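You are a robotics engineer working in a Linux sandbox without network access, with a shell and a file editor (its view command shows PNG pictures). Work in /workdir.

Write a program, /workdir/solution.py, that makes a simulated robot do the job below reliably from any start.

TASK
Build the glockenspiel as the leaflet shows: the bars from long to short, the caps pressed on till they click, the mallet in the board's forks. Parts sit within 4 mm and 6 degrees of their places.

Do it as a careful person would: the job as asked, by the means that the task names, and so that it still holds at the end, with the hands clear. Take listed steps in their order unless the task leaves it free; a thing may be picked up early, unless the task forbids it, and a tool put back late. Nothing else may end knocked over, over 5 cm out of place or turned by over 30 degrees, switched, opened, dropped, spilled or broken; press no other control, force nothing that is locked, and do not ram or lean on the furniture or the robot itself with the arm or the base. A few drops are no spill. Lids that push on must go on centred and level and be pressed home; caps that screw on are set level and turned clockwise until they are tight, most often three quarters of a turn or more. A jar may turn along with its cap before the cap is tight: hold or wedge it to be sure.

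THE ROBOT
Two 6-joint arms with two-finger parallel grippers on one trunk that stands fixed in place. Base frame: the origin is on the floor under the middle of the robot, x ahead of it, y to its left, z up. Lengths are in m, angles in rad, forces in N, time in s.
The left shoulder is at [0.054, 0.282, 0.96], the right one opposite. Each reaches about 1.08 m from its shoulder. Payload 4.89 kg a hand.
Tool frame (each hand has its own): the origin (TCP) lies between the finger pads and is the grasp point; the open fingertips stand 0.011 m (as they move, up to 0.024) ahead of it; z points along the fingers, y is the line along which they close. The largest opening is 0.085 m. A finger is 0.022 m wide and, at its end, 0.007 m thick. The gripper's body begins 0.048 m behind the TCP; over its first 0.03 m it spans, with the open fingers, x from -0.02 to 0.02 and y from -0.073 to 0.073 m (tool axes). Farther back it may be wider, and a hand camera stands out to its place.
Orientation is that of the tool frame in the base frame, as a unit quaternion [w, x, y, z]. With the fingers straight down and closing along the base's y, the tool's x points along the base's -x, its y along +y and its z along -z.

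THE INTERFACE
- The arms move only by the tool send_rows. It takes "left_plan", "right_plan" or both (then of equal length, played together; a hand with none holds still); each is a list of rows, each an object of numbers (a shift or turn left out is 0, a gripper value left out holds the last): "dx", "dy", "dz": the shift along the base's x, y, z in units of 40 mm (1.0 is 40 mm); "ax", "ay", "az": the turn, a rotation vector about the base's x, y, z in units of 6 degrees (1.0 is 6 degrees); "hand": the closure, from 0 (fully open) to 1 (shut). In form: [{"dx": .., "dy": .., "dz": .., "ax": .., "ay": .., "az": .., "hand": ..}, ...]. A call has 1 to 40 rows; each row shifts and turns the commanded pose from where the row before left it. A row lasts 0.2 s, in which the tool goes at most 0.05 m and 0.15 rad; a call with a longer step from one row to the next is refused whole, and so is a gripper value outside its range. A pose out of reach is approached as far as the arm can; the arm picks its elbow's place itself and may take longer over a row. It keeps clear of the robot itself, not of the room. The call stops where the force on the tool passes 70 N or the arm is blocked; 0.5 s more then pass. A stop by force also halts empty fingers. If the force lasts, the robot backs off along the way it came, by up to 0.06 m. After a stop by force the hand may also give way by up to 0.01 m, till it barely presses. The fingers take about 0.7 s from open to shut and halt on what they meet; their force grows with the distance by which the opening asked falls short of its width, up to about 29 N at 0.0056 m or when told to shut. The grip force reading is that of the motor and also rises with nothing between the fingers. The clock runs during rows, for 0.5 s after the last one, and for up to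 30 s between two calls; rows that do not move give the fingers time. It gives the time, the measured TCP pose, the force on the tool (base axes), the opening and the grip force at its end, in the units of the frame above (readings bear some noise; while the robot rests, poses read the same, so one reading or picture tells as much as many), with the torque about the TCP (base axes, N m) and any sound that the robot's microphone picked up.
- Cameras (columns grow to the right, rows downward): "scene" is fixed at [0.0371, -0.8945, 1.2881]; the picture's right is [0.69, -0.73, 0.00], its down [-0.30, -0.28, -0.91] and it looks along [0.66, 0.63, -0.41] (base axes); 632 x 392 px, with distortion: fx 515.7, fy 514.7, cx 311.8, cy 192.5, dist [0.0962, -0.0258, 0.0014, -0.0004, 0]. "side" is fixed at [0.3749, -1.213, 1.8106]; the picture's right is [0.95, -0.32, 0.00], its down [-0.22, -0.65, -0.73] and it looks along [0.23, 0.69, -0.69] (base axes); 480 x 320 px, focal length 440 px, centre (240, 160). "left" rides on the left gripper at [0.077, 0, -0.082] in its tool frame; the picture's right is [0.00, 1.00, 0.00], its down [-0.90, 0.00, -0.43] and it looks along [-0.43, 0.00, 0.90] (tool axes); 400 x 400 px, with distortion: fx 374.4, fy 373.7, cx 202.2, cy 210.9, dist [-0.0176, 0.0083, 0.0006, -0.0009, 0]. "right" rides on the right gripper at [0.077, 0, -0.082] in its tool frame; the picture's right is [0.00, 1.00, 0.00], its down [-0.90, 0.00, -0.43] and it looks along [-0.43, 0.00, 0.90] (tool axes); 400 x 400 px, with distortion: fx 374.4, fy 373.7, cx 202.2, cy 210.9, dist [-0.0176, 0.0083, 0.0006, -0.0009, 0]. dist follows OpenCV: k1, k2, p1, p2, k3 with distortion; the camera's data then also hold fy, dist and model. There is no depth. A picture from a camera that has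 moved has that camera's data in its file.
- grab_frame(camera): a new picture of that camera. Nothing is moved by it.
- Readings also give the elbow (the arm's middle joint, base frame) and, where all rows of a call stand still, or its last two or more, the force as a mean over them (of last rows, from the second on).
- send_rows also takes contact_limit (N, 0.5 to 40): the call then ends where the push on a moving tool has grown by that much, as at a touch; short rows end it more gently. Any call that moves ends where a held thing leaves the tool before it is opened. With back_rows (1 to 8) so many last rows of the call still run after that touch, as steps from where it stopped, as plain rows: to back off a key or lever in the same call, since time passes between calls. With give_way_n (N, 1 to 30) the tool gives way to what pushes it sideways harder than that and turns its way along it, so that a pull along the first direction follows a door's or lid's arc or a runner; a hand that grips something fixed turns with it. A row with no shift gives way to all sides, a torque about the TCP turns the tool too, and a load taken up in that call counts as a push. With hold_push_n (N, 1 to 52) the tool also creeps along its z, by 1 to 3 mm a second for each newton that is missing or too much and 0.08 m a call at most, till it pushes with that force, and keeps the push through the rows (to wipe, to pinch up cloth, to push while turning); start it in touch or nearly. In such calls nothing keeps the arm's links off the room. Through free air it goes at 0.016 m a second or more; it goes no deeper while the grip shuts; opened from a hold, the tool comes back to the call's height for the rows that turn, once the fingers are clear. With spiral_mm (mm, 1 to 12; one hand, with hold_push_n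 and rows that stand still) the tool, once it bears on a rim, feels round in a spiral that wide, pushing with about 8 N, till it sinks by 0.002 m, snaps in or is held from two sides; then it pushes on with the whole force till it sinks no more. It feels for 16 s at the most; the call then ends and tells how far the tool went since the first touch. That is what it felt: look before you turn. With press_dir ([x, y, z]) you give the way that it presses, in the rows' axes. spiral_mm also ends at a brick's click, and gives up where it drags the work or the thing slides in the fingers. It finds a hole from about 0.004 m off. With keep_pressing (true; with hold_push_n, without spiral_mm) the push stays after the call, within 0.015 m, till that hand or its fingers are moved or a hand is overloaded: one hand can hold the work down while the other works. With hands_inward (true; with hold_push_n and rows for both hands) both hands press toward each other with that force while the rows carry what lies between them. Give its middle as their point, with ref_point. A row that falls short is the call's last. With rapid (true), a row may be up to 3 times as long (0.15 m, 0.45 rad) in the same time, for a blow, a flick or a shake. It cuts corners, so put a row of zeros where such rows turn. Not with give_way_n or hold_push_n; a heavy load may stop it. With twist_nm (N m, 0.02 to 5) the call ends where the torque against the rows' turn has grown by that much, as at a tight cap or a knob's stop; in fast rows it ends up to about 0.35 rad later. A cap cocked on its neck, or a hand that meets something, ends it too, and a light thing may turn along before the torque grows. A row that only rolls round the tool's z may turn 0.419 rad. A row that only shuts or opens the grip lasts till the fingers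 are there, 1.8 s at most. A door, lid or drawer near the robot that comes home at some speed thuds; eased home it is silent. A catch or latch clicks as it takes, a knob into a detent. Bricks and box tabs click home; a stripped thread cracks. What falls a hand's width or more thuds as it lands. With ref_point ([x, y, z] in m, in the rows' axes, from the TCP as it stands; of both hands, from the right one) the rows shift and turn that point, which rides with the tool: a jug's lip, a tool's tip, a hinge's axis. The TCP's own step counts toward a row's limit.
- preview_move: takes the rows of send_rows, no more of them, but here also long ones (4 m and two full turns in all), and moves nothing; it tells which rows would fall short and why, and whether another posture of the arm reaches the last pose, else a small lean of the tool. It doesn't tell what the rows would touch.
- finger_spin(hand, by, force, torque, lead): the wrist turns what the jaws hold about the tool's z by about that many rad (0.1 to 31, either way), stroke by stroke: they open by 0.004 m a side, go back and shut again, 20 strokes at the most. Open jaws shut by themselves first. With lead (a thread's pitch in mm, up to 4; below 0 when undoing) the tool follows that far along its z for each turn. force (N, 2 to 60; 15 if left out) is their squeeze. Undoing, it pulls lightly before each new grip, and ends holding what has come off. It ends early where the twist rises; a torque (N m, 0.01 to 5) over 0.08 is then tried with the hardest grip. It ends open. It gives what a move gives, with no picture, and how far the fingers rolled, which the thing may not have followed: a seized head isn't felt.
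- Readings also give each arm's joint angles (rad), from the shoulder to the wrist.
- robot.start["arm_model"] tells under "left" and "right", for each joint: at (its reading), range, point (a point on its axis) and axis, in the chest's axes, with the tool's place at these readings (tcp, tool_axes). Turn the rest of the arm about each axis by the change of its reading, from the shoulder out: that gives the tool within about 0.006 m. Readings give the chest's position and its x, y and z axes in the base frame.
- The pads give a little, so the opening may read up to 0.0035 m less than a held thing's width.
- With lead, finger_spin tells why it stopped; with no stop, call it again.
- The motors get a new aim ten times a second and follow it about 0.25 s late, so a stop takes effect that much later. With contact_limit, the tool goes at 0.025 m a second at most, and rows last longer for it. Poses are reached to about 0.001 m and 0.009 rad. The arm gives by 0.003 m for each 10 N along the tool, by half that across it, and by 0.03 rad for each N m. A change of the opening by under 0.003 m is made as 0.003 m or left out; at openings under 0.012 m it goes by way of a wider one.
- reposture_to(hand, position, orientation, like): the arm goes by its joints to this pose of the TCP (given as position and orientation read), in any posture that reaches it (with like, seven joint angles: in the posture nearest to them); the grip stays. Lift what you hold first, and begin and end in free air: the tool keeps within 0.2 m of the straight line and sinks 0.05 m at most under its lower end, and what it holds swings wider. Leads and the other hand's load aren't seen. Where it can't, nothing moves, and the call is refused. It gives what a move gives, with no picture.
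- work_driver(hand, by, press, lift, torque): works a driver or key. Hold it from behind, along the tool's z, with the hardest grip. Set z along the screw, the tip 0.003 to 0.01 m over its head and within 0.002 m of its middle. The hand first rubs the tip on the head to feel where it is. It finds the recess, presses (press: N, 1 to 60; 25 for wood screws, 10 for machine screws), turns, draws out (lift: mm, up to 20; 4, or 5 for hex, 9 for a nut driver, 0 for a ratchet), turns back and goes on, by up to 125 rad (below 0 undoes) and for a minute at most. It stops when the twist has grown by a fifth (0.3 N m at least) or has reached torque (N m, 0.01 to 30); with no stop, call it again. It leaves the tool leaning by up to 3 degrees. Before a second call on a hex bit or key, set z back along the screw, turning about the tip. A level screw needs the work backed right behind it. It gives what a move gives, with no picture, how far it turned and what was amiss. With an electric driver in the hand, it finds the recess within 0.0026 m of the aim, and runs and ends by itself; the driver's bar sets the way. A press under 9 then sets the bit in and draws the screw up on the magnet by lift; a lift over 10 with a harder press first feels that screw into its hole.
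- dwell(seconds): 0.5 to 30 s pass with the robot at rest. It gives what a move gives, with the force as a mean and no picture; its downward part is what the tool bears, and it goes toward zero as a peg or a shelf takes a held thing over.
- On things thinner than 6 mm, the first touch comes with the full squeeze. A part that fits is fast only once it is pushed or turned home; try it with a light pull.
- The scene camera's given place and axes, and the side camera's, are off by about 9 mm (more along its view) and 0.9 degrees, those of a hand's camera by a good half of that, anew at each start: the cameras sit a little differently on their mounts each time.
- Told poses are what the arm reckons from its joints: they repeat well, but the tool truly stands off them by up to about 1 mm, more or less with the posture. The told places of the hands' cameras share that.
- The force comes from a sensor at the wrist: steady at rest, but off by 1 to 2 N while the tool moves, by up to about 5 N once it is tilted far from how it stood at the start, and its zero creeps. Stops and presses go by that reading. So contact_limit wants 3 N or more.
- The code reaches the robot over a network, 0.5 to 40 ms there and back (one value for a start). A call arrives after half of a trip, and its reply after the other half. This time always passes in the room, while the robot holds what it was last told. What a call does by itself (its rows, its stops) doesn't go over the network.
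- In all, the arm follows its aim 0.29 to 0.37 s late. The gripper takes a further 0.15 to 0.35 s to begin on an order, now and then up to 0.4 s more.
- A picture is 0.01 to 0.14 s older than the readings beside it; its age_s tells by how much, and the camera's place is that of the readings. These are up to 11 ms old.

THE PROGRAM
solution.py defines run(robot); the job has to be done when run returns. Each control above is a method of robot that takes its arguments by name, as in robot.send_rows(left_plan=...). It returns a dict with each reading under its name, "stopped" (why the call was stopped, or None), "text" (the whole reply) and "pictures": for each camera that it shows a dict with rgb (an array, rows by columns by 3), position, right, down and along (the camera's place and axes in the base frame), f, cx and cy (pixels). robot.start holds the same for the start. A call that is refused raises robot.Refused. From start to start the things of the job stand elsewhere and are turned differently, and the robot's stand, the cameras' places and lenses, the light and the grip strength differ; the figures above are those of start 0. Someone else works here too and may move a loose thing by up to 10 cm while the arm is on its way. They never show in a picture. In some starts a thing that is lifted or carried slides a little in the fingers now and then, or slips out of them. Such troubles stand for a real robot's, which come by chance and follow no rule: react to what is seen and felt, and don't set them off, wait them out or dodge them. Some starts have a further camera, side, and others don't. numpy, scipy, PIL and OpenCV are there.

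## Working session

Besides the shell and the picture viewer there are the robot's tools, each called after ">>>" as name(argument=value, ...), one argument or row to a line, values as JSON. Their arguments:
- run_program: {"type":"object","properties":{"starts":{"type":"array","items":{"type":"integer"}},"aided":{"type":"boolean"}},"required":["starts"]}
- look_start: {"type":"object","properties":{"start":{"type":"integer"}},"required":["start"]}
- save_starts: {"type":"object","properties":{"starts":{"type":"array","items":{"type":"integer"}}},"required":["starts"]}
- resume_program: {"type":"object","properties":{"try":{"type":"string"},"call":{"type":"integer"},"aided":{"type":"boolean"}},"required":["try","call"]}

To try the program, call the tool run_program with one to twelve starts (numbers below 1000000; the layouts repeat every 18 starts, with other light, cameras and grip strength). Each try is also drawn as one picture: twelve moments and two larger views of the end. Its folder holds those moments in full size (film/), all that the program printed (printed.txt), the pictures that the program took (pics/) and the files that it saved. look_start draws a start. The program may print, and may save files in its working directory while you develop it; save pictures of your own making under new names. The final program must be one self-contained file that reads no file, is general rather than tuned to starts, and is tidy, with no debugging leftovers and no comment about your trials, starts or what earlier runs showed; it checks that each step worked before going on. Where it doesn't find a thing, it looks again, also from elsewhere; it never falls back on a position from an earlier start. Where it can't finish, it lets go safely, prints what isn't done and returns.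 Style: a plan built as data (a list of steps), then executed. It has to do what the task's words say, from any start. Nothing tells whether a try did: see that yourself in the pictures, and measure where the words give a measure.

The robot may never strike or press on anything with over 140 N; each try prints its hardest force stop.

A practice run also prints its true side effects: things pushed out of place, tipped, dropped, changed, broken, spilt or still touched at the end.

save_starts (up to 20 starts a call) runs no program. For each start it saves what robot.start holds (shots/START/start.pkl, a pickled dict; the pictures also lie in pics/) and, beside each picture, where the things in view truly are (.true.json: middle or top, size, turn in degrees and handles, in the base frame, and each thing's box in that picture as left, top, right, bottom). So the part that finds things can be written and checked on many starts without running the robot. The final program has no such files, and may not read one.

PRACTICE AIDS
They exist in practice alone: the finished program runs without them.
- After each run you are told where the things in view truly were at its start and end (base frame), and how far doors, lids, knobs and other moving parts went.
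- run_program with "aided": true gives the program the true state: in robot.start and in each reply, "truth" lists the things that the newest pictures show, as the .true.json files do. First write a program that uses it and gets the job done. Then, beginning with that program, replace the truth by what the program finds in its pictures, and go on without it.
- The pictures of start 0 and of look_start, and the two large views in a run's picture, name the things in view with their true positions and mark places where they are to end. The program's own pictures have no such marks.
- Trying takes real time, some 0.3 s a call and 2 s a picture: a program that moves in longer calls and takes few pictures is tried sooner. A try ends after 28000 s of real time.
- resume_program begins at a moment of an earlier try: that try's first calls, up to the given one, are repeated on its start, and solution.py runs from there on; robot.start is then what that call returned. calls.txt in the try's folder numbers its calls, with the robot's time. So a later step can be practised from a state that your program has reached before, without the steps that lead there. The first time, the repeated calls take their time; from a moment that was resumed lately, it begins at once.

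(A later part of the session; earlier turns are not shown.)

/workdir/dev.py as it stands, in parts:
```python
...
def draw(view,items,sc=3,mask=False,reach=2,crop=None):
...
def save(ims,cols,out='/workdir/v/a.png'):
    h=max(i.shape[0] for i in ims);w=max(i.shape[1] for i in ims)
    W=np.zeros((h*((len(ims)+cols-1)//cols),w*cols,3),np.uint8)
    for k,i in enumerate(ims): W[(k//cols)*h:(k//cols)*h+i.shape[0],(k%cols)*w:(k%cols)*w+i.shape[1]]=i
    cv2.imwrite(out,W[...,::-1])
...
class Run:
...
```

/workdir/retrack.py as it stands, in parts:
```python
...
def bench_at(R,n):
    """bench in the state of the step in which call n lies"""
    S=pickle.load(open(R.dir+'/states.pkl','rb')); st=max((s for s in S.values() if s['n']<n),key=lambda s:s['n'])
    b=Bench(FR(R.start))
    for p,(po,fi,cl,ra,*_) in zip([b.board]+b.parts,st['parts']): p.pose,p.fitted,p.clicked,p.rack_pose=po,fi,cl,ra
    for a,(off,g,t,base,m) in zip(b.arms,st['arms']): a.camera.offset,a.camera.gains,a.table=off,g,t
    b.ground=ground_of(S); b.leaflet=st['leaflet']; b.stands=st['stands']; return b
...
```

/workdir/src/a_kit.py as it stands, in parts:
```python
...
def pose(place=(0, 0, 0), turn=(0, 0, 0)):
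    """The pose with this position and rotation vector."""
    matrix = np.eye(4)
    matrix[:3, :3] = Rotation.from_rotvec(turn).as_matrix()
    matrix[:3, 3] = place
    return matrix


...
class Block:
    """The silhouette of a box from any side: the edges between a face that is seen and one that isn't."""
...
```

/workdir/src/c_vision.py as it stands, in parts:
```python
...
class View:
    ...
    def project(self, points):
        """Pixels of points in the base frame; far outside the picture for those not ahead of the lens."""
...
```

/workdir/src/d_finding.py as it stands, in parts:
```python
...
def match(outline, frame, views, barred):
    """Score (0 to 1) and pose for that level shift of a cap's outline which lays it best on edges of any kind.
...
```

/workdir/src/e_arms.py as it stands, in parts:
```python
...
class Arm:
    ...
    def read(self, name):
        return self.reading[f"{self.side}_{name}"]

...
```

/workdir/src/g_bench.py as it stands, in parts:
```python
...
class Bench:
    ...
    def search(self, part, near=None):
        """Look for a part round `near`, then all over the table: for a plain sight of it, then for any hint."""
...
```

>>> run_program(
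  starts=[202,207,209,214,225,210,211,213],
  aided=true,
)

```text
start 202: the program ran to its end; ended at 2055 s after 1164 calls; force stops 0; side effects: none; picture: runs/045_start202/film.png
truly, at the start (base frame, m): glockenspiel board middle [0.856, -0.088, 0.735], turned 90.0 degrees; red felted rail middle [0.821, -0.284, 0.739], turned 2.0 degrees; green felted rail middle [0.965, -0.393, 0.736], turned -1.0 degrees; red bar middle [0.732, 0.267, 0.734], turned -90.0 degrees; orange bar middle [0.924, 0.18, 0.734], turned -109.0 degrees; yellow bar middle [0.731, 0.157, 0.734], turned -90.0 degrees; green bar middle [0.96, 0.284, 0.734], turned -109.0 degrees; teal bar middle [0.906, 0.128, 0.734], turned -109.0 degrees; blue bar middle [0.732, 0.322, 0.734], turned -90.0 degrees; purple bar middle [0.942, 0.232, 0.734], turned -109.0 degrees; pink bar middle [0.731, 0.212, 0.734], turned -90.0 degrees; mallet middle [0.679, -0.019, 0.741], turned -74.0 degrees; pin cap middle [0.668, -0.334, 0.726], turned -75.0 degrees; pin cap middle [0.789, -0.383, 0.726], turned -106.0 degrees; pin cap middle [0.832, -0.428, 0.726], turned 32.0 degrees; pin cap middle [0.694, -0.187, 0.726], turned -60.0 degrees
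truly, at the end (base frame, m): glockenspiel board middle [0.857, -0.087, 0.735], turned 90.0 degrees; red felted rail middle [0.803, -0.087, 0.748], turned -93.0 degrees; green felted rail middle [0.877, -0.087, 0.745], turned -86.0 degrees; red bar middle [0.84, -0.2, 0.753], turned 90.0 degrees; orange bar middle [0.839, -0.168, 0.753], turned -90.0 degrees; yellow bar middle [0.839, -0.135, 0.753], turned -90.0 degrees; green bar middle [0.839, -0.103, 0.753], turned -90.0 degrees; teal bar middle [0.839, -0.071, 0.753], turned -89.0 degrees; blue bar middle [0.839, -0.04, 0.753], turned 91.0 degrees; purple bar middle [0.838, -0.007, 0.753], turned -90.0 degrees; pink bar middle [0.838, 0.025, 0.753], turned -90.0 degrees; mallet middle [0.953, -0.087, 0.746], turned 91.0 degrees; pin cap middle [0.798, -0.167, 0.763], turned -29.0 degrees; pin cap middle [0.8, -0.135, 0.763], turned -61.0 degrees; pin cap middle [0.802, -0.103, 0.763], turned 92.0 degrees; pin cap middle [0.797, -0.199, 0.763], turned -45.0 degrees
Trying to fit the red rail: (let go).
Trying to fit the green rail: (let go).
Trying to fit the red bar: (let go).
Trying to fit the teal bar: (let go).
Trying to fit the blue bar: (let go).
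Trying to fit the pink bar: (let go).
Trying to fit the pink bar: the fingers met something on their way to the pink bar.
Trying to fit the blue bar's cap: (let go).
Trying to fit the purple bar's cap: (let go).
Trying to fit the mallet: (let go).

start 207: the program ran to its end; ended at 3231 s after 1892 calls; force stops 0; side effects: none; picture: runs/045_start207/film.png
truly, at the start (base frame, m): glockenspiel board middle [0.877, -0.016, 0.735], turned -175.0 degrees; red felted rail middle [0.861, -0.215, 0.739], turned -8.0 degrees; green felted rail middle [0.773, -0.334, 0.736], turned 172.0 degrees; red bar middle [0.716, 0.308, 0.734], turned -101.0 degrees; orange bar middle [0.948, 0.232, 0.734], turned -110.0 degrees; yellow bar middle [0.695, 0.2, 0.734], turned -101.0 degrees; green bar middle [0.985, 0.336, 0.734], turned -110.0 degrees; teal bar middle [0.929, 0.181, 0.734], turned -110.0 degrees; blue bar middle [0.727, 0.362, 0.734], turned -101.0 degrees; purple bar middle [0.966, 0.284, 0.734], turned -110.0 degrees; pink bar middle [0.705, 0.254, 0.734], turned -101.0 degrees; mallet middle [0.656, -0.082, 0.741], turned -79.0 degrees; pin cap middle [0.773, -0.453, 0.726], turned -102.0 degrees; pin cap middle [0.802, -0.492, 0.726], turned 155.0 degrees; pin cap middle [0.74, -0.477, 0.726], turned -15.0 degrees; pin cap middle [0.946, -0.416, 0.726], turned 98.0 degrees
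truly, at the end (base frame, m): glockenspiel board middle [0.876, -0.019, 0.735], turned -175.0 degrees; red felted rail middle [0.88, -0.074, 0.748], turned 1.0 degrees; green felted rail middle [0.875, 0.001, 0.745], turned -172.0 degrees; red bar middle [0.99, -0.028, 0.753], turned -176.0 degrees; orange bar middle [0.957, -0.03, 0.753], turned -176.0 degrees; yellow bar middle [0.925, -0.033, 0.753], turned -177.0 degrees; green bar middle [0.894, -0.035, 0.753], turned -176.0 degrees; teal bar middle [0.861, -0.038, 0.753], turned -176.0 degrees; blue bar middle [0.83, -0.04, 0.753], turned -176.0 degrees; purple bar middle [0.798, -0.043, 0.753], turned -176.0 degrees; pink bar middle [0.766, -0.046, 0.753], turned -175.0 degrees; mallet middle [0.742, -0.019, 0.755], turned -113.0 degrees; pin cap middle [0.897, -0.073, 0.763], turned -67.0 degrees; pin cap middle [0.8, -0.076, 0.763], turned 174.0 degrees; pin cap middle [0.832, -0.075, 0.763], turned 5.0 degrees; pin cap middle [0.993, -0.071, 0.763], turned 127.0 degrees
Trying to fit the red rail: (let go).
Trying to fit the green rail: (let go).
Trying to fit the green bar: (let go).
Trying to fit the teal bar: (let go).
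Trying to fit the purple bar: (let go).
Trying to fit the pink bar: (let go).
Trying to fit the mallet: (let go).
Trying to fit the mallet: the mallet can't be got to lie right.
Trying to fit the mallet: the mallet can't be got to lie right.
Trying to fit the mallet: the mallet can't be got to lie right.
Trying to fit the mallet: the mallet can't be got to lie right.
Trying to fit the mallet: the fingers didn't shut on the mallet.
Trying to fit the mallet: the mallet can't be got to lie right.
Not done: fit the mallet; check the instrument

start 209: the program ran to its end; ended at 960 s after 588 calls; force stops 0; side effects: none; picture: runs/045_start209/film.png
truly, at the start (base frame, m): glockenspiel board middle [0.813, 0.015, 0.735], turned -86.0 degrees; red felted rail middle [0.84, -0.196, 0.739], turned 175.0 degrees; green felted rail middle [0.764, -0.283, 0.736], turned 176.0 degrees; red bar middle [0.674, 0.335, 0.734], turned -91.0 degrees; orange bar middle [0.879, 0.273, 0.734], turned -91.0 degrees; yellow bar middle [0.671, 0.225, 0.734], turned -91.0 degrees; green bar middle [0.881, 0.383, 0.734], turned -91.0 degrees; teal bar middle [0.878, 0.218, 0.734], turned -91.0 degrees; blue bar middle [0.675, 0.39, 0.734], turned -91.0 degrees; purple bar middle [0.88, 0.328, 0.734], turned -91.0 degrees; pink bar middle [0.672, 0.28, 0.734], turned -91.0 degrees; mallet middle [0.623, 0.078, 0.741], turned -94.0 degrees; pin cap middle [0.697, -0.412, 0.726], turned -131.0 degrees; pin cap middle [0.626, -0.155, 0.726], turned 69.0 degrees; pin cap middle [0.877, -0.385, 0.726], turned -3.0 degrees; pin cap middle [0.633, -0.102, 0.726], turned 26.0 degrees
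truly, at the end (base frame, m): glockenspiel board middle [0.813, 0.016, 0.735], turned -86.0 degrees; red felted rail middle [0.868, 0.019, 0.748], turned -90.0 degrees; green felted rail middle [0.793, 0.014, 0.745], turned 97.0 degrees; red bar middle [0.824, 0.129, 0.753], turned -87.0 degrees; orange bar middle [0.826, 0.097, 0.753], turned -86.0 degrees; yellow bar middle [0.828, 0.066, 0.753], turned -86.0 degrees; green bar middle [0.829, 0.032, 0.753], turned -85.0 degrees; teal bar middle [0.832, 0.001, 0.753], turned -87.0 degrees; blue bar middle [0.809, 0.041, 0.762], turned -87.0 degrees; purple bar middle [0.88, 0.328, 0.734], turned -91.0 degrees; pink bar middle [0.672, 0.28, 0.734], turned -91.0 degrees; mallet middle [0.623, 0.078, 0.741], turned -94.0 degrees; pin cap middle [0.697, -0.412, 0.726], turned -131.0 degrees; pin cap middle [0.626, -0.155, 0.726], turned 69.0 degrees; pin cap middle [0.877, -0.385, 0.726], turned -3.0 degrees; pin cap middle [0.633, -0.102, 0.726], turned 26.0 degrees
Trying to fit the red rail: (let go).
Trying to fit the green rail: (let go).
Trying to fit the red bar: it slipped out of the fingers.
Trying to fit the blue bar: (let go).
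Trying to fit the blue bar: no hand gets at the blue bar.
Trying to fit the blue bar: no hand gets at the blue bar.
Trying to fit the blue bar: no hand gets at the blue bar.
Trying to fit the blue bar: no hand gets at the blue bar.
Trying to fit the blue bar: no hand gets at the blue bar.
Trying to fit the blue bar: no hand gets at the blue bar.
Not done: fit the blue bar; fit the purple bar; fit the pink bar; fit the red bar's cap; press the red bar's cap home; fit the orange bar's cap; press the orange bar's cap home; fit the yellow bar's cap; press the yellow bar's cap home; fit the green bar's cap; press the green bar's cap home; fit the teal bar's cap; press the teal bar's cap home; fit the blue bar's cap; press the blue bar's cap home; fit the purple bar's cap; press the purple bar's cap home; fit the pink bar's cap; press the pink bar's cap home; fit the mallet; check the instrument

start 214: the program ran to its end; ended at 1198 s after 668 calls; force stops 0; side effects: none; picture: runs/045_start214/film.png
truly, at the start (base frame, m): glockenspiel board middle [0.777, -0.079, 0.735], turned -91.0 degrees; red felted rail middle [0.766, -0.26, 0.739], turned 0.0 degrees; green felted rail middle [0.777, -0.297, 0.736], turned 0.0 degrees; red bar middle [0.666, 0.275, 0.734], turned -90.0 degrees; orange bar middle [0.869, 0.257, 0.734], turned -117.0 degrees; yellow bar middle [0.665, 0.165, 0.734], turned -90.0 degrees; green bar middle [0.918, 0.355, 0.734], turned -117.0 degrees; teal bar middle [0.844, 0.207, 0.734], turned -117.0 degrees; blue bar middle [0.667, 0.33, 0.734], turned -90.0 degrees; purple bar middle [0.893, 0.306, 0.734], turned -117.0 degrees; pink bar middle [0.666, 0.22, 0.734], turned -90.0 degrees; mallet middle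 [0.609, -0.029, 0.741], turned -84.0 degrees; pin cap middle [0.786, -0.355, 0.726], turned -26.0 degrees; pin cap middle [0.983, -0.326, 0.726], turned -72.0 degrees; pin cap middle [0.953, -0.086, 0.726], turned 126.0 degrees; pin cap middle [0.731, -0.433, 0.726], turned 84.0 degrees
truly, at the end (base frame, m): glockenspiel board middle [0.777, -0.079, 0.735], turned -91.0 degrees; red felted rail middle [0.832, -0.08, 0.748], turned -94.0 degrees; green felted rail middle [0.757, -0.078, 0.745], turned -88.0 degrees; red bar middle [0.797, 0.032, 0.753], turned -91.0 degrees; orange bar middle [0.796, 0.001, 0.753], turned -91.0 degrees; yellow bar middle [0.795, -0.032, 0.753], turned -92.0 degrees; green bar middle [0.794, -0.062, 0.753], turned -91.0 degrees; teal bar middle [0.807, -0.009, 0.762], turned -92.0 degrees; blue bar middle [0.667, 0.33, 0.734], turned -90.0 degrees; purple bar middle [0.893, 0.306, 0.734], turned -117.0 degrees; pink bar middle [0.667, 0.221, 0.734], turned -92.0 degrees; mallet middle [0.609, -0.029, 0.741], turned -84.0 degrees; pin cap middle [0.786, -0.355, 0.726], turned -26.0 degrees; pin cap middle [0.983, -0.326, 0.726], turned -72.0 degrees; pin cap middle [0.953, -0.086, 0.726], turned 126.0 degrees; pin cap middle [0.731, -0.433, 0.726], turned 84.0 degrees
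Trying to fit the red rail: (let go).
Trying to fit the green rail: (let go).
Trying to fit the red bar: (let go).
Trying to fit the yellow bar: (let go).
Trying to fit the teal bar: (let go).
Trying to fit the teal bar: no hand gets at the teal bar.
Trying to fit the teal bar: no hand gets at the teal bar.
Trying to fit the teal bar: no hand gets at the teal bar.
Trying to fit the teal bar: no hand gets at the teal bar.
Trying to fit the teal bar: no hand gets at the teal bar.
Trying to fit the teal bar: no hand gets at the teal bar.
Not done: fit the teal bar; fit the blue bar; fit the purple bar; fit the pink bar; fit the red bar's cap; press the red bar's cap home; fit the orange bar's cap; press the orange bar's cap home; fit the yellow bar's cap; press the yellow bar's cap home; fit the green bar's cap; press the green bar's cap home; fit the teal bar's cap; press the teal bar's cap home; fit the blue bar's cap; press the blue bar's cap home; fit the purple bar's cap; press the purple bar's cap home; fit the pink bar's cap; press the pink bar's cap home; fit the mallet; check the instrument

start 225: the program ran to its end; ended at 1872 s after 1106 calls; force stops 0; side effects: none; picture: runs/045_start225/film.png
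truly, at the start (base frame, m): glockenspiel board middle [0.877, -0.016, 0.735], turned -175.0 degrees; red felted rail middle [0.861, -0.215, 0.739], turned -8.0 degrees; green felted rail middle [0.773, -0.334, 0.736], turned 172.0 degrees; red bar middle [0.716, 0.308, 0.734], turned -101.0 degrees; orange bar middle [0.948, 0.232, 0.734], turned -110.0 degrees; yellow bar middle [0.695, 0.2, 0.734], turned -101.0 degrees; green bar middle [0.985, 0.336, 0.734], turned -110.0 degrees; teal bar middle [0.929, 0.181, 0.734], turned -110.0 degrees; blue bar middle [0.727, 0.362, 0.734], turned -101.0 degrees; purple bar middle [0.966, 0.284, 0.734], turned -110.0 degrees; pink bar middle [0.705, 0.254, 0.734], turned -101.0 degrees; mallet middle [0.656, -0.082, 0.741], turned -79.0 degrees; pin cap middle [0.773, -0.453, 0.726], turned -102.0 degrees; pin cap middle [0.802, -0.492, 0.726], turned 155.0 degrees; pin cap middle [0.74, -0.477, 0.726], turned -15.0 degrees; pin cap middle [0.946, -0.416, 0.726], turned 98.0 degrees
truly, at the end (base frame, m): glockenspiel board middle [0.877, -0.017, 0.735], turned -175.0 degrees; red felted rail middle [0.881, -0.073, 0.748], turned 1.0 degrees; green felted rail middle [0.875, 0.002, 0.745], turned 8.0 degrees; red bar middle [0.989, -0.027, 0.753], turned -174.0 degrees; orange bar middle [0.958, -0.028, 0.753], turned -176.0 degrees; yellow bar middle [0.926, -0.031, 0.753], turned -175.0 degrees; green bar middle [0.894, -0.034, 0.753], turned -175.0 degrees; teal bar middle [0.862, -0.036, 0.753], turned -175.0 degrees; blue bar middle [0.83, -0.039, 0.753], turned -175.0 degrees; purple bar middle [0.798, -0.041, 0.753], turned -175.0 degrees; pink bar middle [0.767, -0.044, 0.753], turned -175.0 degrees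; mallet middle [0.868, 0.077, 0.746], turned -175.0 degrees; pin cap middle [0.897, -0.072, 0.763], turned 109.0 degrees; pin cap middle [0.801, -0.075, 0.763], turned -141.0 degrees; pin cap middle [0.833, -0.074, 0.763], turned 6.0 degrees; pin cap middle [0.993, -0.07, 0.763], turned 118.0 degrees
Trying to fit the red rail: (let go).
Trying to fit the green rail: (let go).
Trying to fit the yellow bar: (let go).
Trying to fit the yellow bar: the yellow bar can't be got to lie right.
Trying to fit the green bar: (let go).
Trying to fit the blue bar: (let go).
Trying to fit the green bar's cap: (let go).
Trying to fit the purple bar's cap: it slipped out of the fingers.

start 210: the program ran to its end; ended at 1677 s after 1010 calls; force stops 0; side effects: none; picture: runs/045_start210/film.png
truly, at the start (base frame, m): glockenspiel board middle [0.809, -0.048, 0.735], turned 95.0 degrees; red felted rail middle [0.753, -0.268, 0.739], turned 2.0 degrees; green felted rail middle [0.738, -0.308, 0.736], turned 2.0 degrees; red bar middle [0.655, 0.279, 0.734], turned -79.0 degrees; orange bar middle [0.846, 0.213, 0.734], turned -84.0 degrees; yellow bar middle [0.676, 0.171, 0.734], turned -79.0 degrees; green bar middle [0.834, 0.322, 0.734], turned -84.0 degrees; teal bar middle [0.852, 0.158, 0.734], turned -84.0 degrees; blue bar middle [0.644, 0.333, 0.734], turned -79.0 degrees; purple bar middle [0.84, 0.268, 0.734], turned -84.0 degrees; pink bar middle [0.665, 0.225, 0.734], turned -79.0 degrees; mallet middle [0.589, 0.005, 0.741], turned -91.0 degrees; pin cap middle [0.918, -0.404, 0.726], turned 25.0 degrees; pin cap middle [0.767, -0.402, 0.726], turned -8.0 degrees; pin cap middle [0.651, -0.447, 0.726], turned 152.0 degrees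; pin cap middle [0.774, -0.364, 0.726], turned -13.0 degrees
truly, at the end (base frame, m): glockenspiel board middle [0.811, -0.048, 0.735], turned 95.0 degrees; red felted rail middle [0.756, -0.053, 0.748], turned 92.0 degrees; green felted rail middle [0.83, -0.046, 0.745], turned 98.0 degrees; red bar middle [0.802, -0.16, 0.753], turned -85.0 degrees; orange bar middle [0.799, -0.129, 0.753], turned -85.0 degrees; yellow bar middle [0.796, -0.097, 0.753], turned -85.0 degrees; green bar middle [0.793, -0.065, 0.753], turned -85.0 degrees; teal bar middle [0.791, -0.033, 0.753], turned -85.0 degrees; blue bar middle [0.788, -0.001, 0.753], turned -85.0 degrees; purple bar middle [0.785, 0.031, 0.753], turned -85.0 degrees; pink bar middle [0.782, 0.062, 0.753], turned -85.0 degrees; mallet middle [0.905, -0.039, 0.746], turned 95.0 degrees; pin cap middle [0.755, -0.005, 0.763], turned 123.0 degrees; pin cap middle [0.757, -0.101, 0.763], turned 57.0 degrees; pin cap middle [0.754, 0.027, 0.763], turned -147.0 degrees; pin cap middle [0.758, -0.133, 0.763], turned 53.0 degrees
Trying to fit the red rail: (let go).
Trying to fit the green rail: (let go).
Trying to fit the red bar: (let go).
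Trying to fit the green bar: (let go).
Trying to fit the purple bar: (let go).
Trying to fit the purple bar: it slipped out of the fingers.
Trying to fit the pink bar: it slipped out of the fingers.
Trying to fit the orange bar's cap: (let go).
Trying to fit the blue bar's cap: (let go).
Trying to fit the purple bar's cap: (let go).
Trying to fit the mallet: (let go).

start 211: the program ran to its end; ended at 2077 s after 1223 calls; force stops 0; side effects: none; picture: runs/045_start211/film.png
truly, at the start (base frame, m): glockenspiel board middle [0.788, 0.07, 0.735], turned -88.0 degrees; red felted rail middle [0.744, -0.156, 0.739], turned -11.0 degrees; green felted rail middle [0.756, -0.222, 0.736], turned 2.0 degrees; red bar middle [0.694, 0.382, 0.734], turned -92.0 degrees; orange bar middle [0.877, 0.342, 0.734], turned -76.0 degrees; yellow bar middle [0.69, 0.272, 0.734], turned -92.0 degrees; green bar middle [0.849, 0.449, 0.734], turned -76.0 degrees; teal bar middle [0.89, 0.289, 0.734], turned -76.0 degrees; blue bar middle [0.696, 0.437, 0.734], turned -92.0 degrees; purple bar middle [0.863, 0.396, 0.734], turned -76.0 degrees; pink bar middle [0.692, 0.327, 0.734], turned -92.0 degrees; mallet middle [0.61, 0.091, 0.741], turned -85.0 degrees; pin cap middle [0.675, -0.337, 0.726], turned 132.0 degrees; pin cap middle [0.881, -0.262, 0.726], turned 97.0 degrees; pin cap middle [0.81, -0.269, 0.726], turned -25.0 degrees; pin cap middle [0.954, -0.037, 0.726], turned 163.0 degrees
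truly, at the end (base frame, m): glockenspiel board middle [0.79, 0.069, 0.735], turned -88.0 degrees; red felted rail middle [0.846, 0.071, 0.748], turned -92.0 degrees; green felted rail middle [0.77, 0.069, 0.745], turned 95.0 degrees; red bar middle [0.805, 0.182, 0.753], turned -88.0 degrees; orange bar middle [0.806, 0.151, 0.753], turned -89.0 degrees; yellow bar middle [0.807, 0.118, 0.753], turned -88.0 degrees; green bar middle [0.808, 0.086, 0.753], turned -88.0 degrees; teal bar middle [0.809, 0.054, 0.753], turned -89.0 degrees; blue bar middle [0.81, 0.022, 0.753], turned -89.0 degrees; purple bar middle [0.811, -0.011, 0.753], turned -90.0 degrees; pink bar middle [0.812, -0.042, 0.753], turned -88.0 degrees; mallet middle [0.695, 0.066, 0.746], turned -88.0 degrees; pin cap middle [0.845, 0.055, 0.763], turned 121.0 degrees; pin cap middle [0.848, 0.151, 0.763], turned 159.0 degrees; pin cap middle [0.847, 0.119, 0.763], turned 37.0 degrees; pin cap middle [0.849, 0.183, 0.763], turned -8.0 degrees
Trying to fit the red rail: (let go).
Trying to fit the red bar: (let go).
Trying to fit the orange bar: (let go).
Trying to fit the green bar: (let go).
Trying to fit the blue bar: (let go).
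Trying to fit the blue bar: the fingers didn't shut on the blue bar.
Trying to fit the purple bar: (let go).
Trying to fit the pink bar: (let go).
Trying to fit the pink bar: the fingers didn't shut on the pink bar.
Trying to fit the red bar's cap: (let go).
Trying to fit the teal bar's cap: (let go).
Trying to fit the blue bar's cap: (let go).
Trying to fit the purple bar's cap: (let go).
Trying to fit the pink bar's cap: (let go).
Trying to fit the mallet: (let go).

start 213: the program ran to its end; ended at 2422 s after 1446 calls; force stops 0; side effects: none; picture: runs/045_start213/film.png
truly, at the start (base frame, m): glockenspiel board middle [0.882, -0.096, 0.735], turned -105.0 degrees; red felted rail middle [0.805, -0.323, 0.739], turned -2.0 degrees; green felted rail middle [0.849, -0.373, 0.736], turned 2.0 degrees; red bar middle [0.73, 0.285, 0.734], turned -96.0 degrees; orange bar middle [0.908, 0.211, 0.734], turned -108.0 degrees; yellow bar middle [0.719, 0.175, 0.734], turned -96.0 degrees; green bar middle [0.943, 0.316, 0.734], turned -108.0 degrees; teal bar middle [0.891, 0.159, 0.734], turned -108.0 degrees; blue bar middle [0.735, 0.34, 0.734], turned -96.0 degrees; purple bar middle [0.926, 0.264, 0.734], turned -108.0 degrees; pink bar middle [0.725, 0.23, 0.734], turned -96.0 degrees; mallet middle [0.676, -0.18, 0.741], turned -98.0 degrees; pin cap middle [0.696, -0.417, 0.726], turned -54.0 degrees; pin cap middle [0.653, -0.375, 0.726], turned -25.0 degrees; pin cap middle [0.729, -0.471, 0.726], turned 100.0 degrees; pin cap middle [0.633, -0.318, 0.726], turned 139.0 degrees
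truly, at the end (base frame, m): glockenspiel board middle [0.885, -0.093, 0.735], turned -105.0 degrees; red felted rail middle [0.939, -0.107, 0.748], turned 72.0 degrees; green felted rail middle [0.866, -0.087, 0.745], turned 78.0 degrees; red bar middle [0.933, 0.012, 0.753], turned -105.0 degrees; orange bar middle [0.924, -0.019, 0.753], turned -105.0 degrees; yellow bar middle [0.916, -0.051, 0.753], turned -106.0 degrees; green bar middle [0.907, -0.081, 0.753], turned -105.0 degrees; teal bar middle [0.899, -0.112, 0.753], turned -105.0 degrees; blue bar middle [0.89, -0.142, 0.753], turned -105.0 degrees; purple bar middle [0.882, -0.174, 0.753], turned -105.0 degrees; pink bar middle [0.873, -0.204, 0.753], turned -105.0 degrees; mallet middle [0.794, -0.067, 0.746], turned -105.0 degrees; pin cap middle [0.924, -0.152, 0.763], turned 40.0 degrees; pin cap middle [0.944, -0.091, 0.763], turned 19.0 degrees; pin cap middle [0.914, -0.183, 0.763], turned 111.0 degrees; pin cap middle [0.964, -0.03, 0.763], turned -175.0 degrees
Trying to fit the red rail: (let go).
Trying to fit the green rail: (let go).
Trying to fit the yellow bar: (let go).
Trying to fit the yellow bar: it slipped out of the fingers.
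Trying to fit the green bar: (let go).
Trying to fit the green bar: the fingers didn't shut on the green bar.
Trying to fit the green bar: the fingers didn't shut on the green bar.
Trying to fit the teal bar: (let go).
Trying to fit the blue bar: (let go).
Trying to fit the purple bar: (let go).
Trying to fit the pink bar: it slipped out of the fingers.
Trying to fit the red bar's cap: (let go).
Trying to fit the orange bar's cap: (let go).
Trying to fit the blue bar's cap: (let go).
Trying to fit the purple bar's cap: (let go).
Trying to fit the pink bar's cap: (let go).
Trying to fit the mallet: (let go).
```

```bash
cd /workdir && for r in 209 214; do grep -n "NONE\|measure_round" runs/045_start$r*/log.txt | cut -c1-170 | tail -4; done; grep -n "TROUBLE\|^plan mallet\|^turning.*mallet\|measure_round mallet\|confirm mallet" runs/045_start207*/log.txt | cut -c1-190 | grep -i "mallet\|let go" | sed -n 7,26p; cat > t108.py <<'E'
from t104 import *
ims=[]
for name,pn in (('045_start209','blue bar'),('045_start214','teal bar'),('045_start207','mallet')):
    R=Run(name); d=[d for d in R.fits if d['who']=='measure_round' and d['name']==pn][-1]; f=R.mk(d); b=bench_at(R,d['n']); part=[p for p in b.parts if p.name==pn][0]
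    T=[t for _,k,r in R.rec for t in r.get('truth') or [] if t['name']==pn][-1]; print(T,fmt(f.pose),f.support)
    for v in f.views:
        im=draw(v,[([Block(x,'any') for x in part.boxes],f.pose)],1.6,reach=0); c=(v.project(f.pose[:3,3])*1.6).astype(int); im=np.pad(im,((300,300),(300,300),(0,0))); ims.append(im[c[1]+90:c[1]+510,c[0]+90:c[0]+510])
save(ims,3)
E
python3 t108.py
```

```text
1662:turning NONE blue bar (809.5 40.3 759.5|y4.7 t43.5) 245 0.8s
1772:  fit measure_round blue bar [582, 584, 586] (809.6 39.7 760.0|y4.0 t43.8) d (0.86 -0.80 -0.52|-0.01 -0.06 0.58) sup 0.88 n444
1776:  fit measure_round blue bar [582, 584, 586] (809.7 39.8 759.9|y3.7 t45.2) d (0.00 -0.00 0.00|0.03 0.01 0.00) sup 0.85 n381
1777:turning NONE blue bar (809.6 39.7 760.0|y4.0 t43.8) 248 0.7s
2313:  fit measure_round teal bar [623, 625, 627] (807.5 -7.2 759.7|y178.6 t45.9) d (-0.48 -0.12 0.25|-0.01 -0.14 -0.01) sup 0.97 n442
2314:turning NONE teal bar (807.5 -7.2 759.7|y178.6 t45.9) 126 1.0s
2442:  fit measure_round teal bar [662, 664, 666] (807.5 -7.3 759.7|y178.5 t45.9) d (0.02 0.14 -0.00|-0.01 0.02 0.01) sup 0.96 n451
2443:turning NONE teal bar (807.5 -7.3 759.7|y178.5 t45.9) 126 0.9s
1871:plan mallet (656.9 -82.1 741.2|y-79.2 t0.0) right lean 10 cant 0 x 35 open 23 turns 0 0 0.3s
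1873:  fit confirm mallet [758] (656.7 -82.1 741.1|y-79.4 t0.0) d (-0.00 -0.22 -0.07|-0.00 0.01 -0.20) sup 1.00 n35
1884:TROUBLE #766 (let go)
1936:  fit measure_round mallet [800, 802, 804] (722.0 -26.2 766.6|y-117.1 t0.0) d (-5.84 -1.22 0.00|-0.00 0.00 -1.07) sup 0.20 n20
1937:  fit measure_round mallet [800, 802, 804] (739.4 -21.6 744.3|y-117.1 t0.0) d (-12.03 13.40 -22.32|0.00 0.02 0.01) sup 0.33 n34
1938:plan mallet (720.5 -32.0 766.7|y-116.1 t0.0) right lean 10 cant 0 x 35 open 23 turns 0 0 0.1s
1940:  fit confirm mallet [806] (723.3 -28.8 766.6|y-115.1 t0.0) d (-4.10 1.12 -0.00|0.00 0.00 1.00) sup 0.23 n8
1941:  fit confirm mallet [806] (726.1 -33.5 771.5|y-115.1 t0.0) d (3.10 4.48 4.82|0.00 -0.00 0.00) sup 0.29 n10
1980:  fit measure_round mallet [820, 822, 824] (680.2 -112.4 766.7|y57.4 t0.0) d (7.02 -0.97 0.03|-0.00 -0.01 -0.86) sup 0.17 n17
1981:  fit measure_round mallet [820, 822, 824] (688.3 -112.0 757.9|y57.4 t0.0) d (4.78 -6.66 -8.81|0.00 0.01 -0.01) sup 0.18 n18
1982:plan mallet (675.6 -117.9 766.6|y58.2 t0.0) left lean 5 cant -0 x 33 open 23 turns 0 0 0.2s
1985:  fit confirm mallet [827] (675.6 -118.6 766.7|y58.0 t0.0) d (-0.60 -0.28 0.01|0.00 -0.00 -0.25) sup 0.23 n8
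1986:  fit confirm mallet [827] (675.4 -118.8 766.7|y58.0 t0.0) d (-0.34 0.01 0.01|0.00 -0.00 0.00) sup 0.17 n6
2171:  fit measure_round mallet [886, 888, 890] (727.9 -28.6 766.6|y-120.5 t0.0) d (-2.46 -1.36 -0.03|-0.00 0.01 -1.16) sup 0.23 n23
2172:  fit measure_round mallet [886, 888, 890] (747.2 -23.6 740.7|y-120.5 t0.0) d (-14.13 14.06 -25.87|0.00 0.03 0.01) sup 0.42 n43
2173:plan mallet (727.8 -31.5 766.7|y-119.3 t0.0) right lean 10 cant 0 x 35 open 23 turns 0 0 0.1s
2175:  fit confirm mallet [892] (731.3 -30.0 766.6|y-117.3 t0.0) d (-2.99 2.26 0.01|0.00 -0.00 2.01) sup 0.20 n7
2176:  fit confirm mallet [892] (734.6 -29.5 766.1|y-117.3 t0.0) d (-1.88 2.73 -0.52|0.00 0.00 0.00) sup 0.34 n12
2275:  fit measure_round mallet [919, 921, 923] (940.7 25.4 766.7|y-63.5 t0.0) d (-1.04 0.83 0.03|-0.00 -0.00 0.74) sup 0.51 n53
2276:  fit measure_round mallet [919, 921, 923] (946.8 24.8 760.1|y-63.5 t0.0) d (3.26 5.23 -6.67|0.00 0.01 0.01) sup 0.46 n48
{'name': 'blue bar', 'centre': [0.809, 0.041, 0.762], 'size': [0.025, 0.126, 0.005], 'yaw': -87.0, 'tilt': 43, 'foot_top_z': [0.751, 0.773]} (809.7 39.8 759.9 | yaw 3.67 tilt 45.22) 0.8491733516752742
{'name': 'teal bar', 'centre': [0.807, -0.009, 0.762], 'size': [0.025, 0.133, 0.005], 'yaw': -92.0, 'tilt': 45, 'foot_top_z': [0.751, 0.773]} (807.5 -7.3 759.7 | yaw 178.52 tilt 45.92) 0.9614431096402571
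{'name': 'mallet', 'centre': [0.742, -0.019, 0.755], 'size': [0.204, 0.022, 0.022], 'yaw': -113.0, 'tilt': 38, 'foot_top_z': [0.713, 0.796]} (895.6 -78.3 761.3 | yaw 14.47 tilt 0.01) 0.49713968342781917
```

View /workdir/v/a.png

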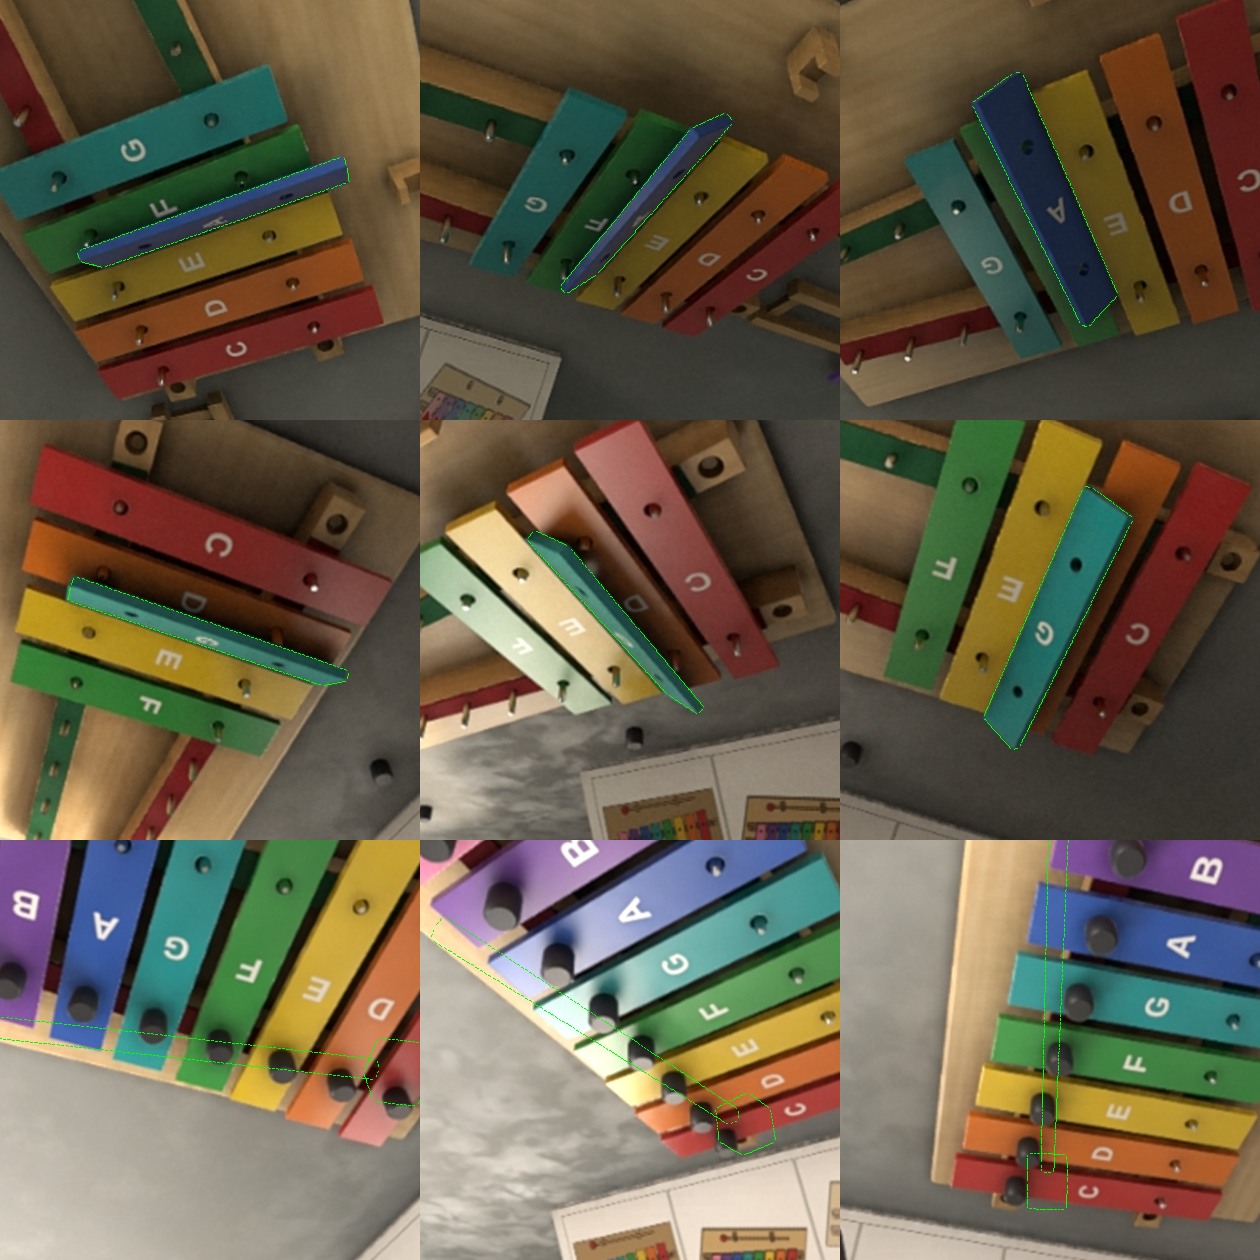

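```bash
cd /workdir && cat > ev.py <<'E'
# condensed story of one part: python3 ev.py RUN "part name" [from to]
import sys,glob,re
from dev import Run
R=Run(sys.argv[1]); pn=sys.argv[2]; L=open(R.dir+'/log.txt').read().split('\n')
i=[k for k,l in enumerate(L) if l.startswith('STEP fit the '+pn)][0]; j=min([k for k,l in enumerate(L) if l.startswith('STEP') and k>i]+[len(L)])
out=[]; last=None
for l in L[i:j]:
    m=re.match(r'   #(\d+) (\w+)',l)
    if m and m[2]=='grab' and ' n1 ' in l:
        T=[t for _,k,r in R.rec[:int(m[1])] for t in r.get('truth') or [] if t['name'].replace('felted ','')==pn]
        out.append('   #%s grab %s | truth %s'%(m[1],re.search(r'w[\d.]+',l)[0],T and (T[-1]['centre'],T[-1]['yaw'],T[-1]['tilt'])))
    elif re.match(r'plan|turning|TROUBLE|letter|DROP',l): out.append(l[:175])
    elif re.match(r'  fit (confirm|measure_round)',l): out.append(re.sub(r' d \(.*\)','',l)[:120])
a,b=(int(x) for x in (sys.argv[3:5] or (0,40))); print('\n'.join(out[a:b]))
E
python3 ev.py 045_start225 "yellow bar" 3 30; echo; python3 ev.py 045_start211 "blue bar" 3 14; echo; python3 ev.py 045_start213 "green bar" 3 20
```

```text
   #302 grab w41.1 | truth ([0.695, 0.2, 0.734], -101.0, 0)
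   #303 grab w25.2 | truth ([0.695, 0.2, 0.735], -101.0, 0)
DROP #307 yellow bar (899.1 -4.0 798.0|y-76.0 t0.3)
TROUBLE #308 (let go)
  fit measure_round yellow bar [343, 345, 347] (871.4 23.7 752.0|y108.5 t28.6) sup 0.98 n436
turning yellow bar (871.4 23.7 752.0|y108.5 t28.6) [-0.47  0.09  0.88] right pick (856.8 40.7 767.7|y-71.5 t153.6) drop (786.7 -335.7 745.5|y178.9 t177.4) (786.7 -335.7 745.5|
  fit confirm yellow bar [350] (872.4 23.6 752.9|y108.4 t28.6) sup 0.97 n174
   #351 grab w41.6 | truth ([0.871, 0.024, 0.754], -157.0, 22)
   #352 grab w41.6 | truth ([0.871, 0.024, 0.754], -157.0, 22)
   #353 grab w25.2 | truth ([0.871, 0.024, 0.754], -157.0, 22)
   #354 grab w25.2 | truth ([0.871, 0.025, 0.765], -157.0, 22)
  fit measure_round yellow bar [369, 371, 373] (771.2 -334.1 721.0|y179.1 t7.9) sup 1.00 n431
plan yellow bar NONE (771.2 -334.1 721.0|y179.1 t7.9)
plan yellow bar NONE (771.2 -334.1 721.0|y179.1 t7.9)
turning yellow bar (771.2 -334.1 721.0|y179.1 t7.9) [-0.   -0.14  0.99] right pick (771.3 -334.4 745.9|y179.1 t179.9) drop (770.8 -331.5 748.6|y178.9 t172.1) (770.8 -331.5 748
  fit confirm yellow bar [375] (771.5 -333.7 721.0|y179.2 t7.9) sup 0.94 n120
   #376 grab w41.6 | truth ([0.771, -0.334, 0.722], 89.0, 0)
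   #377 grab w41.6 | truth ([0.771, -0.334, 0.722], 89.0, 0)
   #378 grab w25.2 | truth ([0.771, -0.334, 0.723], 89.0, 0)
  fit measure_round yellow bar [393, 395, 397] (770.4 -334.3 720.6|y178.8 t8.1) sup 0.90 n398
plan yellow bar NONE (770.4 -334.3 720.6|y178.8 t8.1)
plan yellow bar NONE (770.4 -334.3 720.6|y178.8 t8.1)
turning yellow bar (770.4 -334.3 720.6|y178.8 t8.1) [-0.   -0.14  0.99] right pick (770.4 -334.6 745.5|y178.8 t180.0) drop (770.8 -331.4 748.7|y178.9 t171.9) (770.8 -331.4 748
  fit confirm yellow bar [399] (770.4 -334.3 720.6|y179.0 t8.1) sup 0.95 n122
   #400 grab w41.1 | truth ([0.77, -0.334, 0.722], 89.0, 0)
   #401 grab w41.1 | truth ([0.77, -0.334, 0.722], 89.0, 0)
   #402 grab w24.7 | truth ([0.77, -0.335, 0.723], 89.0, 0)

   #374 grab w40.8 | truth ([0.696, 0.437, 0.734], -92.0, 0)
   #375 grab w24.8 | truth ([0.696, 0.437, 0.735], -92.0, 0)
   #376 grab w24.8 | truth ([0.696, 0.437, 0.746], -92.0, 0)
DROP #379 blue bar (747.9 241.8 791.7|y-0.1 t0.2)
TROUBLE #380 (let go)
  fit measure_round blue bar [408, 410, 412] (735.1 284.6 729.4|y3.5 t9.5) sup 0.97 n334
plan blue bar (735.1 284.6 729.4|y3.5 t9.5) left lean 15 cant -0 x -0 open 34 turns 0 0 0.1s
  fit confirm blue bar [414] (734.3 280.2 729.9|y-3.3 t9.5) sup 0.38 n64
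  fit confirm blue bar [414] (745.0 272.0 741.0|y2.9 t72.7) sup 0.66 n93
  fit measure_round blue bar [416, 418, 420] (741.2 276.4 739.5|y3.8 t72.7) sup 0.51 n235
  fit measure_round blue bar [416, 418, 420] (784.1 261.8 721.3|y2.4 t13.5) sup 0.92 n348

   #336 grab w41.3 | truth ([0.943, 0.316, 0.734], -108.0, 0)
   #337 grab w25.0 | truth ([0.943, 0.316, 0.734], -108.0, 0)
DROP #341 green bar (908.1 -59.8 801.8|y-15.5 t0.1)
TROUBLE #342 (let go)
  fit measure_round green bar [377, 379, 381] (910.3 -27.8 759.8|y163.9 t39.7) sup 1.00 n639
turning green bar (910.3 -27.8 759.8|y163.9 t39.7) [-0.18 -0.61  0.77] right pick (906.5 -28.3 779.8|y163.9 t164.8) drop (838.2 -323.9 752.6|y150.3 t151.1) (838.2 -323.9 752.6
  fit confirm green bar [384] (911.8 -27.5 761.8|y164.0 t39.6) sup 0.97 n266
   #385 grab w38.1 | truth ([0.911, -0.029, 0.762], -106.0, 38)
   #386 grab w38.1 | truth ([0.91, -0.029, 0.762], -105.0, 45)
   #387 grab w5.1 | truth ([0.911, -0.031, 0.764], -132.0, 90)
TROUBLE #389 the fingers didn't shut on the green bar
  fit measure_round green bar [430, 432, 434] (909.5 -35.5 762.9|y164.5 t0.0) sup 0.35 n139
  fit measure_round green bar [430, 432, 434] (911.5 -28.4 764.6|y164.4 t92.1) sup 0.94 n396
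turning green bar (911.5 -28.4 764.6|y164.4 t92.1) [-0.27 -0.96 -0.04] right pick (892.0 -25.5 786.6|y164.4 t165.1) drop (776.3 -321.9 754.6|y137.5 t151.1) (776.3 -321.9 754.6
  fit confirm green bar [436] (912.9 -28.7 764.6|y164.4 t92.1) sup 0.81 n134
  fit confirm green bar [436] (910.8 -33.8 765.6|y164.5 t89.6) sup 0.97 n161
  fit measure_round green bar [438, 440, 442] (909.8 -33.9 765.2|y165.0 t89.6) sup 0.86 n397
```

```bash
cd /workdir && python3 ev.py 045_start211 "blue bar" 14 26; echo;  python3 ev.py 045_start213 "green bar" 20 34; echo; python3 ev.py 045_start211 "pink bar" 7 18; echo; python3 ev.py 045_start202 "pink bar" 7 16; python3 - <<'E'
from dev import *
R=Run('045_start211'); last=None
for i,(_,k,r) in enumerate(R.rec[378:440]):
    for t in r.get('truth') or []:
        if t['name']=='blue bar' and (t['centre'],t['tilt'])!=last: last=(t['centre'],t['tilt']); print(i+379,last,t['yaw'])
E
```

```text
plan blue bar (784.1 261.8 721.3|y2.4 t13.5) left lean 5 cant -6 x -1 open 34 turns 0 0 1.3s
  fit confirm blue bar [422] (785.1 262.4 721.5|y2.5 t13.5) sup 0.91 n96
letter #422 True
   #423 grab w33.5 | truth ([0.786, 0.261, 0.722], -87.0, 0)
   #424 grab w33.5 | truth ([0.786, 0.261, 0.722], -87.0, 0)
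   #425 grab w0.0 | truth ([0.786, 0.271, 0.722], -90.0, 0)
TROUBLE #427 the fingers didn't shut on the blue bar
  fit measure_round blue bar [456, 458, 460] (786.5 254.7 720.2|y0.7 t10.9) sup 0.82 n311
  fit measure_round blue bar [456, 458, 460] (786.5 254.8 719.6|y0.6 t1.3) sup 1.00 n318
plan blue bar (786.5 254.8 719.6|y0.6 t1.3) left lean 15 cant -0 x -0 open 41 turns 0 0 0.2s
  fit confirm blue bar [462] (787.0 255.1 719.5|y0.6 t0.0) sup 1.00 n168
letter #462 True

  fit measure_round green bar [438, 440, 442] (910.2 -33.0 763.8|y164.4 t87.6) sup 0.96 n406
turning green bar (909.8 -33.9 765.2|y165.0 t89.6) [0.26 0.97 0.01] left pick (891.8 -26.5 787.5|y165.0 t165.8) drop (712.2 23.5 754.7|y-132.5 t151.1) (712.2 23.5 754.7|y-132.
  fit confirm green bar [445] (909.6 -34.0 765.2|y164.4 t89.6) sup 0.88 n147
  fit confirm green bar [445] (914.0 -34.5 758.6|y164.2 t88.4) sup 0.94 n132
   #446 grab w21.1 | truth ([0.911, -0.031, 0.763], -57.0, 90)
   #447 grab w21.1 | truth ([0.911, -0.031, 0.763], -57.0, 90)
   #448 grab w4.8 | truth ([0.911, -0.032, 0.764], 75.0, 91)
   #449 grab w4.8 | truth ([0.911, -0.032, 0.775], 41.0, 91)
  fit measure_round green bar [463, 465, 467] (720.3 41.3 718.8|y54.0 t0.0) sup 1.00 n363
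plan green bar (720.3 41.3 718.8|y54.0 t0.0) right lean 15 cant -0 x -0 open 41 turns 0 0 0.1s
  fit confirm green bar [470] (720.7 42.2 720.9|y54.1 t0.0) sup 0.96 n177
letter #470 False
  fit measure_round green bar [472, 474, 476] (720.7 42.2 720.7|y54.1 t0.0) sup 1.00 n351
turning green bar (720.7 42.2 720.7|y54.1 t0.0) [-0. -0.  1.] right pick (685.6 -6.5 747.0|y54.1 t145.0) drop (889.3 -375.8 843.8|y174.0 t115.0) (780.8 -364.3 747.9|y174.0 t18

TROUBLE #553 (let go)
  fit measure_round pink bar [581, 583, 585] (729.7 206.9 745.9|y2.4 t18.3) sup 0.88 n327
  fit measure_round pink bar [581, 583, 585] (730.1 206.7 745.2|y2.5 t16.2) sup 0.95 n304
plan pink bar (729.7 206.9 745.9|y2.4 t18.3) left lean 15 cant -0 x -42 open 41 turns 0 0 0.2s
  fit confirm pink bar [587] (729.2 207.5 745.7|y2.4 t18.3) sup 0.87 n157
  fit confirm pink bar [587] (730.2 206.8 745.1|y2.5 t15.7) sup 0.93 n117
letter #587 True
   #588 grab w41.3 | truth ([0.73, 0.207, 0.747], -89.0, 16)
   #589 grab w41.3 | truth ([0.73, 0.207, 0.747], -89.0, 16)
   #590 grab w0.0 | truth ([0.731, 0.213, 0.747], -94.0, 16)
TROUBLE #592 the fingers didn't shut on the pink bar

TROUBLE #632 (let go)
  fit measure_round pink bar [667, 669, 671] (792.3 92.9 718.3|y0.2 t12.3) sup 0.84 n261
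  fit measure_round pink bar [667, 669, 671] (792.0 92.8 718.5|y0.3 t10.7) sup 0.88 n322
plan pink bar NONE (792.3 92.9 718.3|y0.2 t12.3)
plan pink bar NONE (792.3 92.9 718.3|y0.2 t12.3)
turning pink bar (792.3 92.9 718.3|y0.2 t12.3) [0.01 0.21 0.98] right pick (776.6 93.4 742.6|y-179.8 t179.4) drop (795.0 -328.4 746.7|y174.1 t167.7) (795.0 -328.4 746.7|y174.1
  fit confirm pink bar [674] (793.3 93.9 718.1|y0.6 t12.3) sup 0.76 n75
  fit confirm pink bar [674] (792.4 94.4 719.8|y0.5 t0.5) sup 1.00 n154
  fit measure_round pink bar [676, 678, 680] (792.2 93.6 719.3|y0.4 t0.0) sup 1.00 n309
379 ([0.736, 0.285, 0.732], 8) -86.0
413 ([0.786, 0.261, 0.722], 0) -87.0
425 ([0.786, 0.271, 0.722], 0) -90.0
426 ([0.787, 0.255, 0.723], 0) -89.0
427 ([0.787, 0.255, 0.722], 0) -89.0
```

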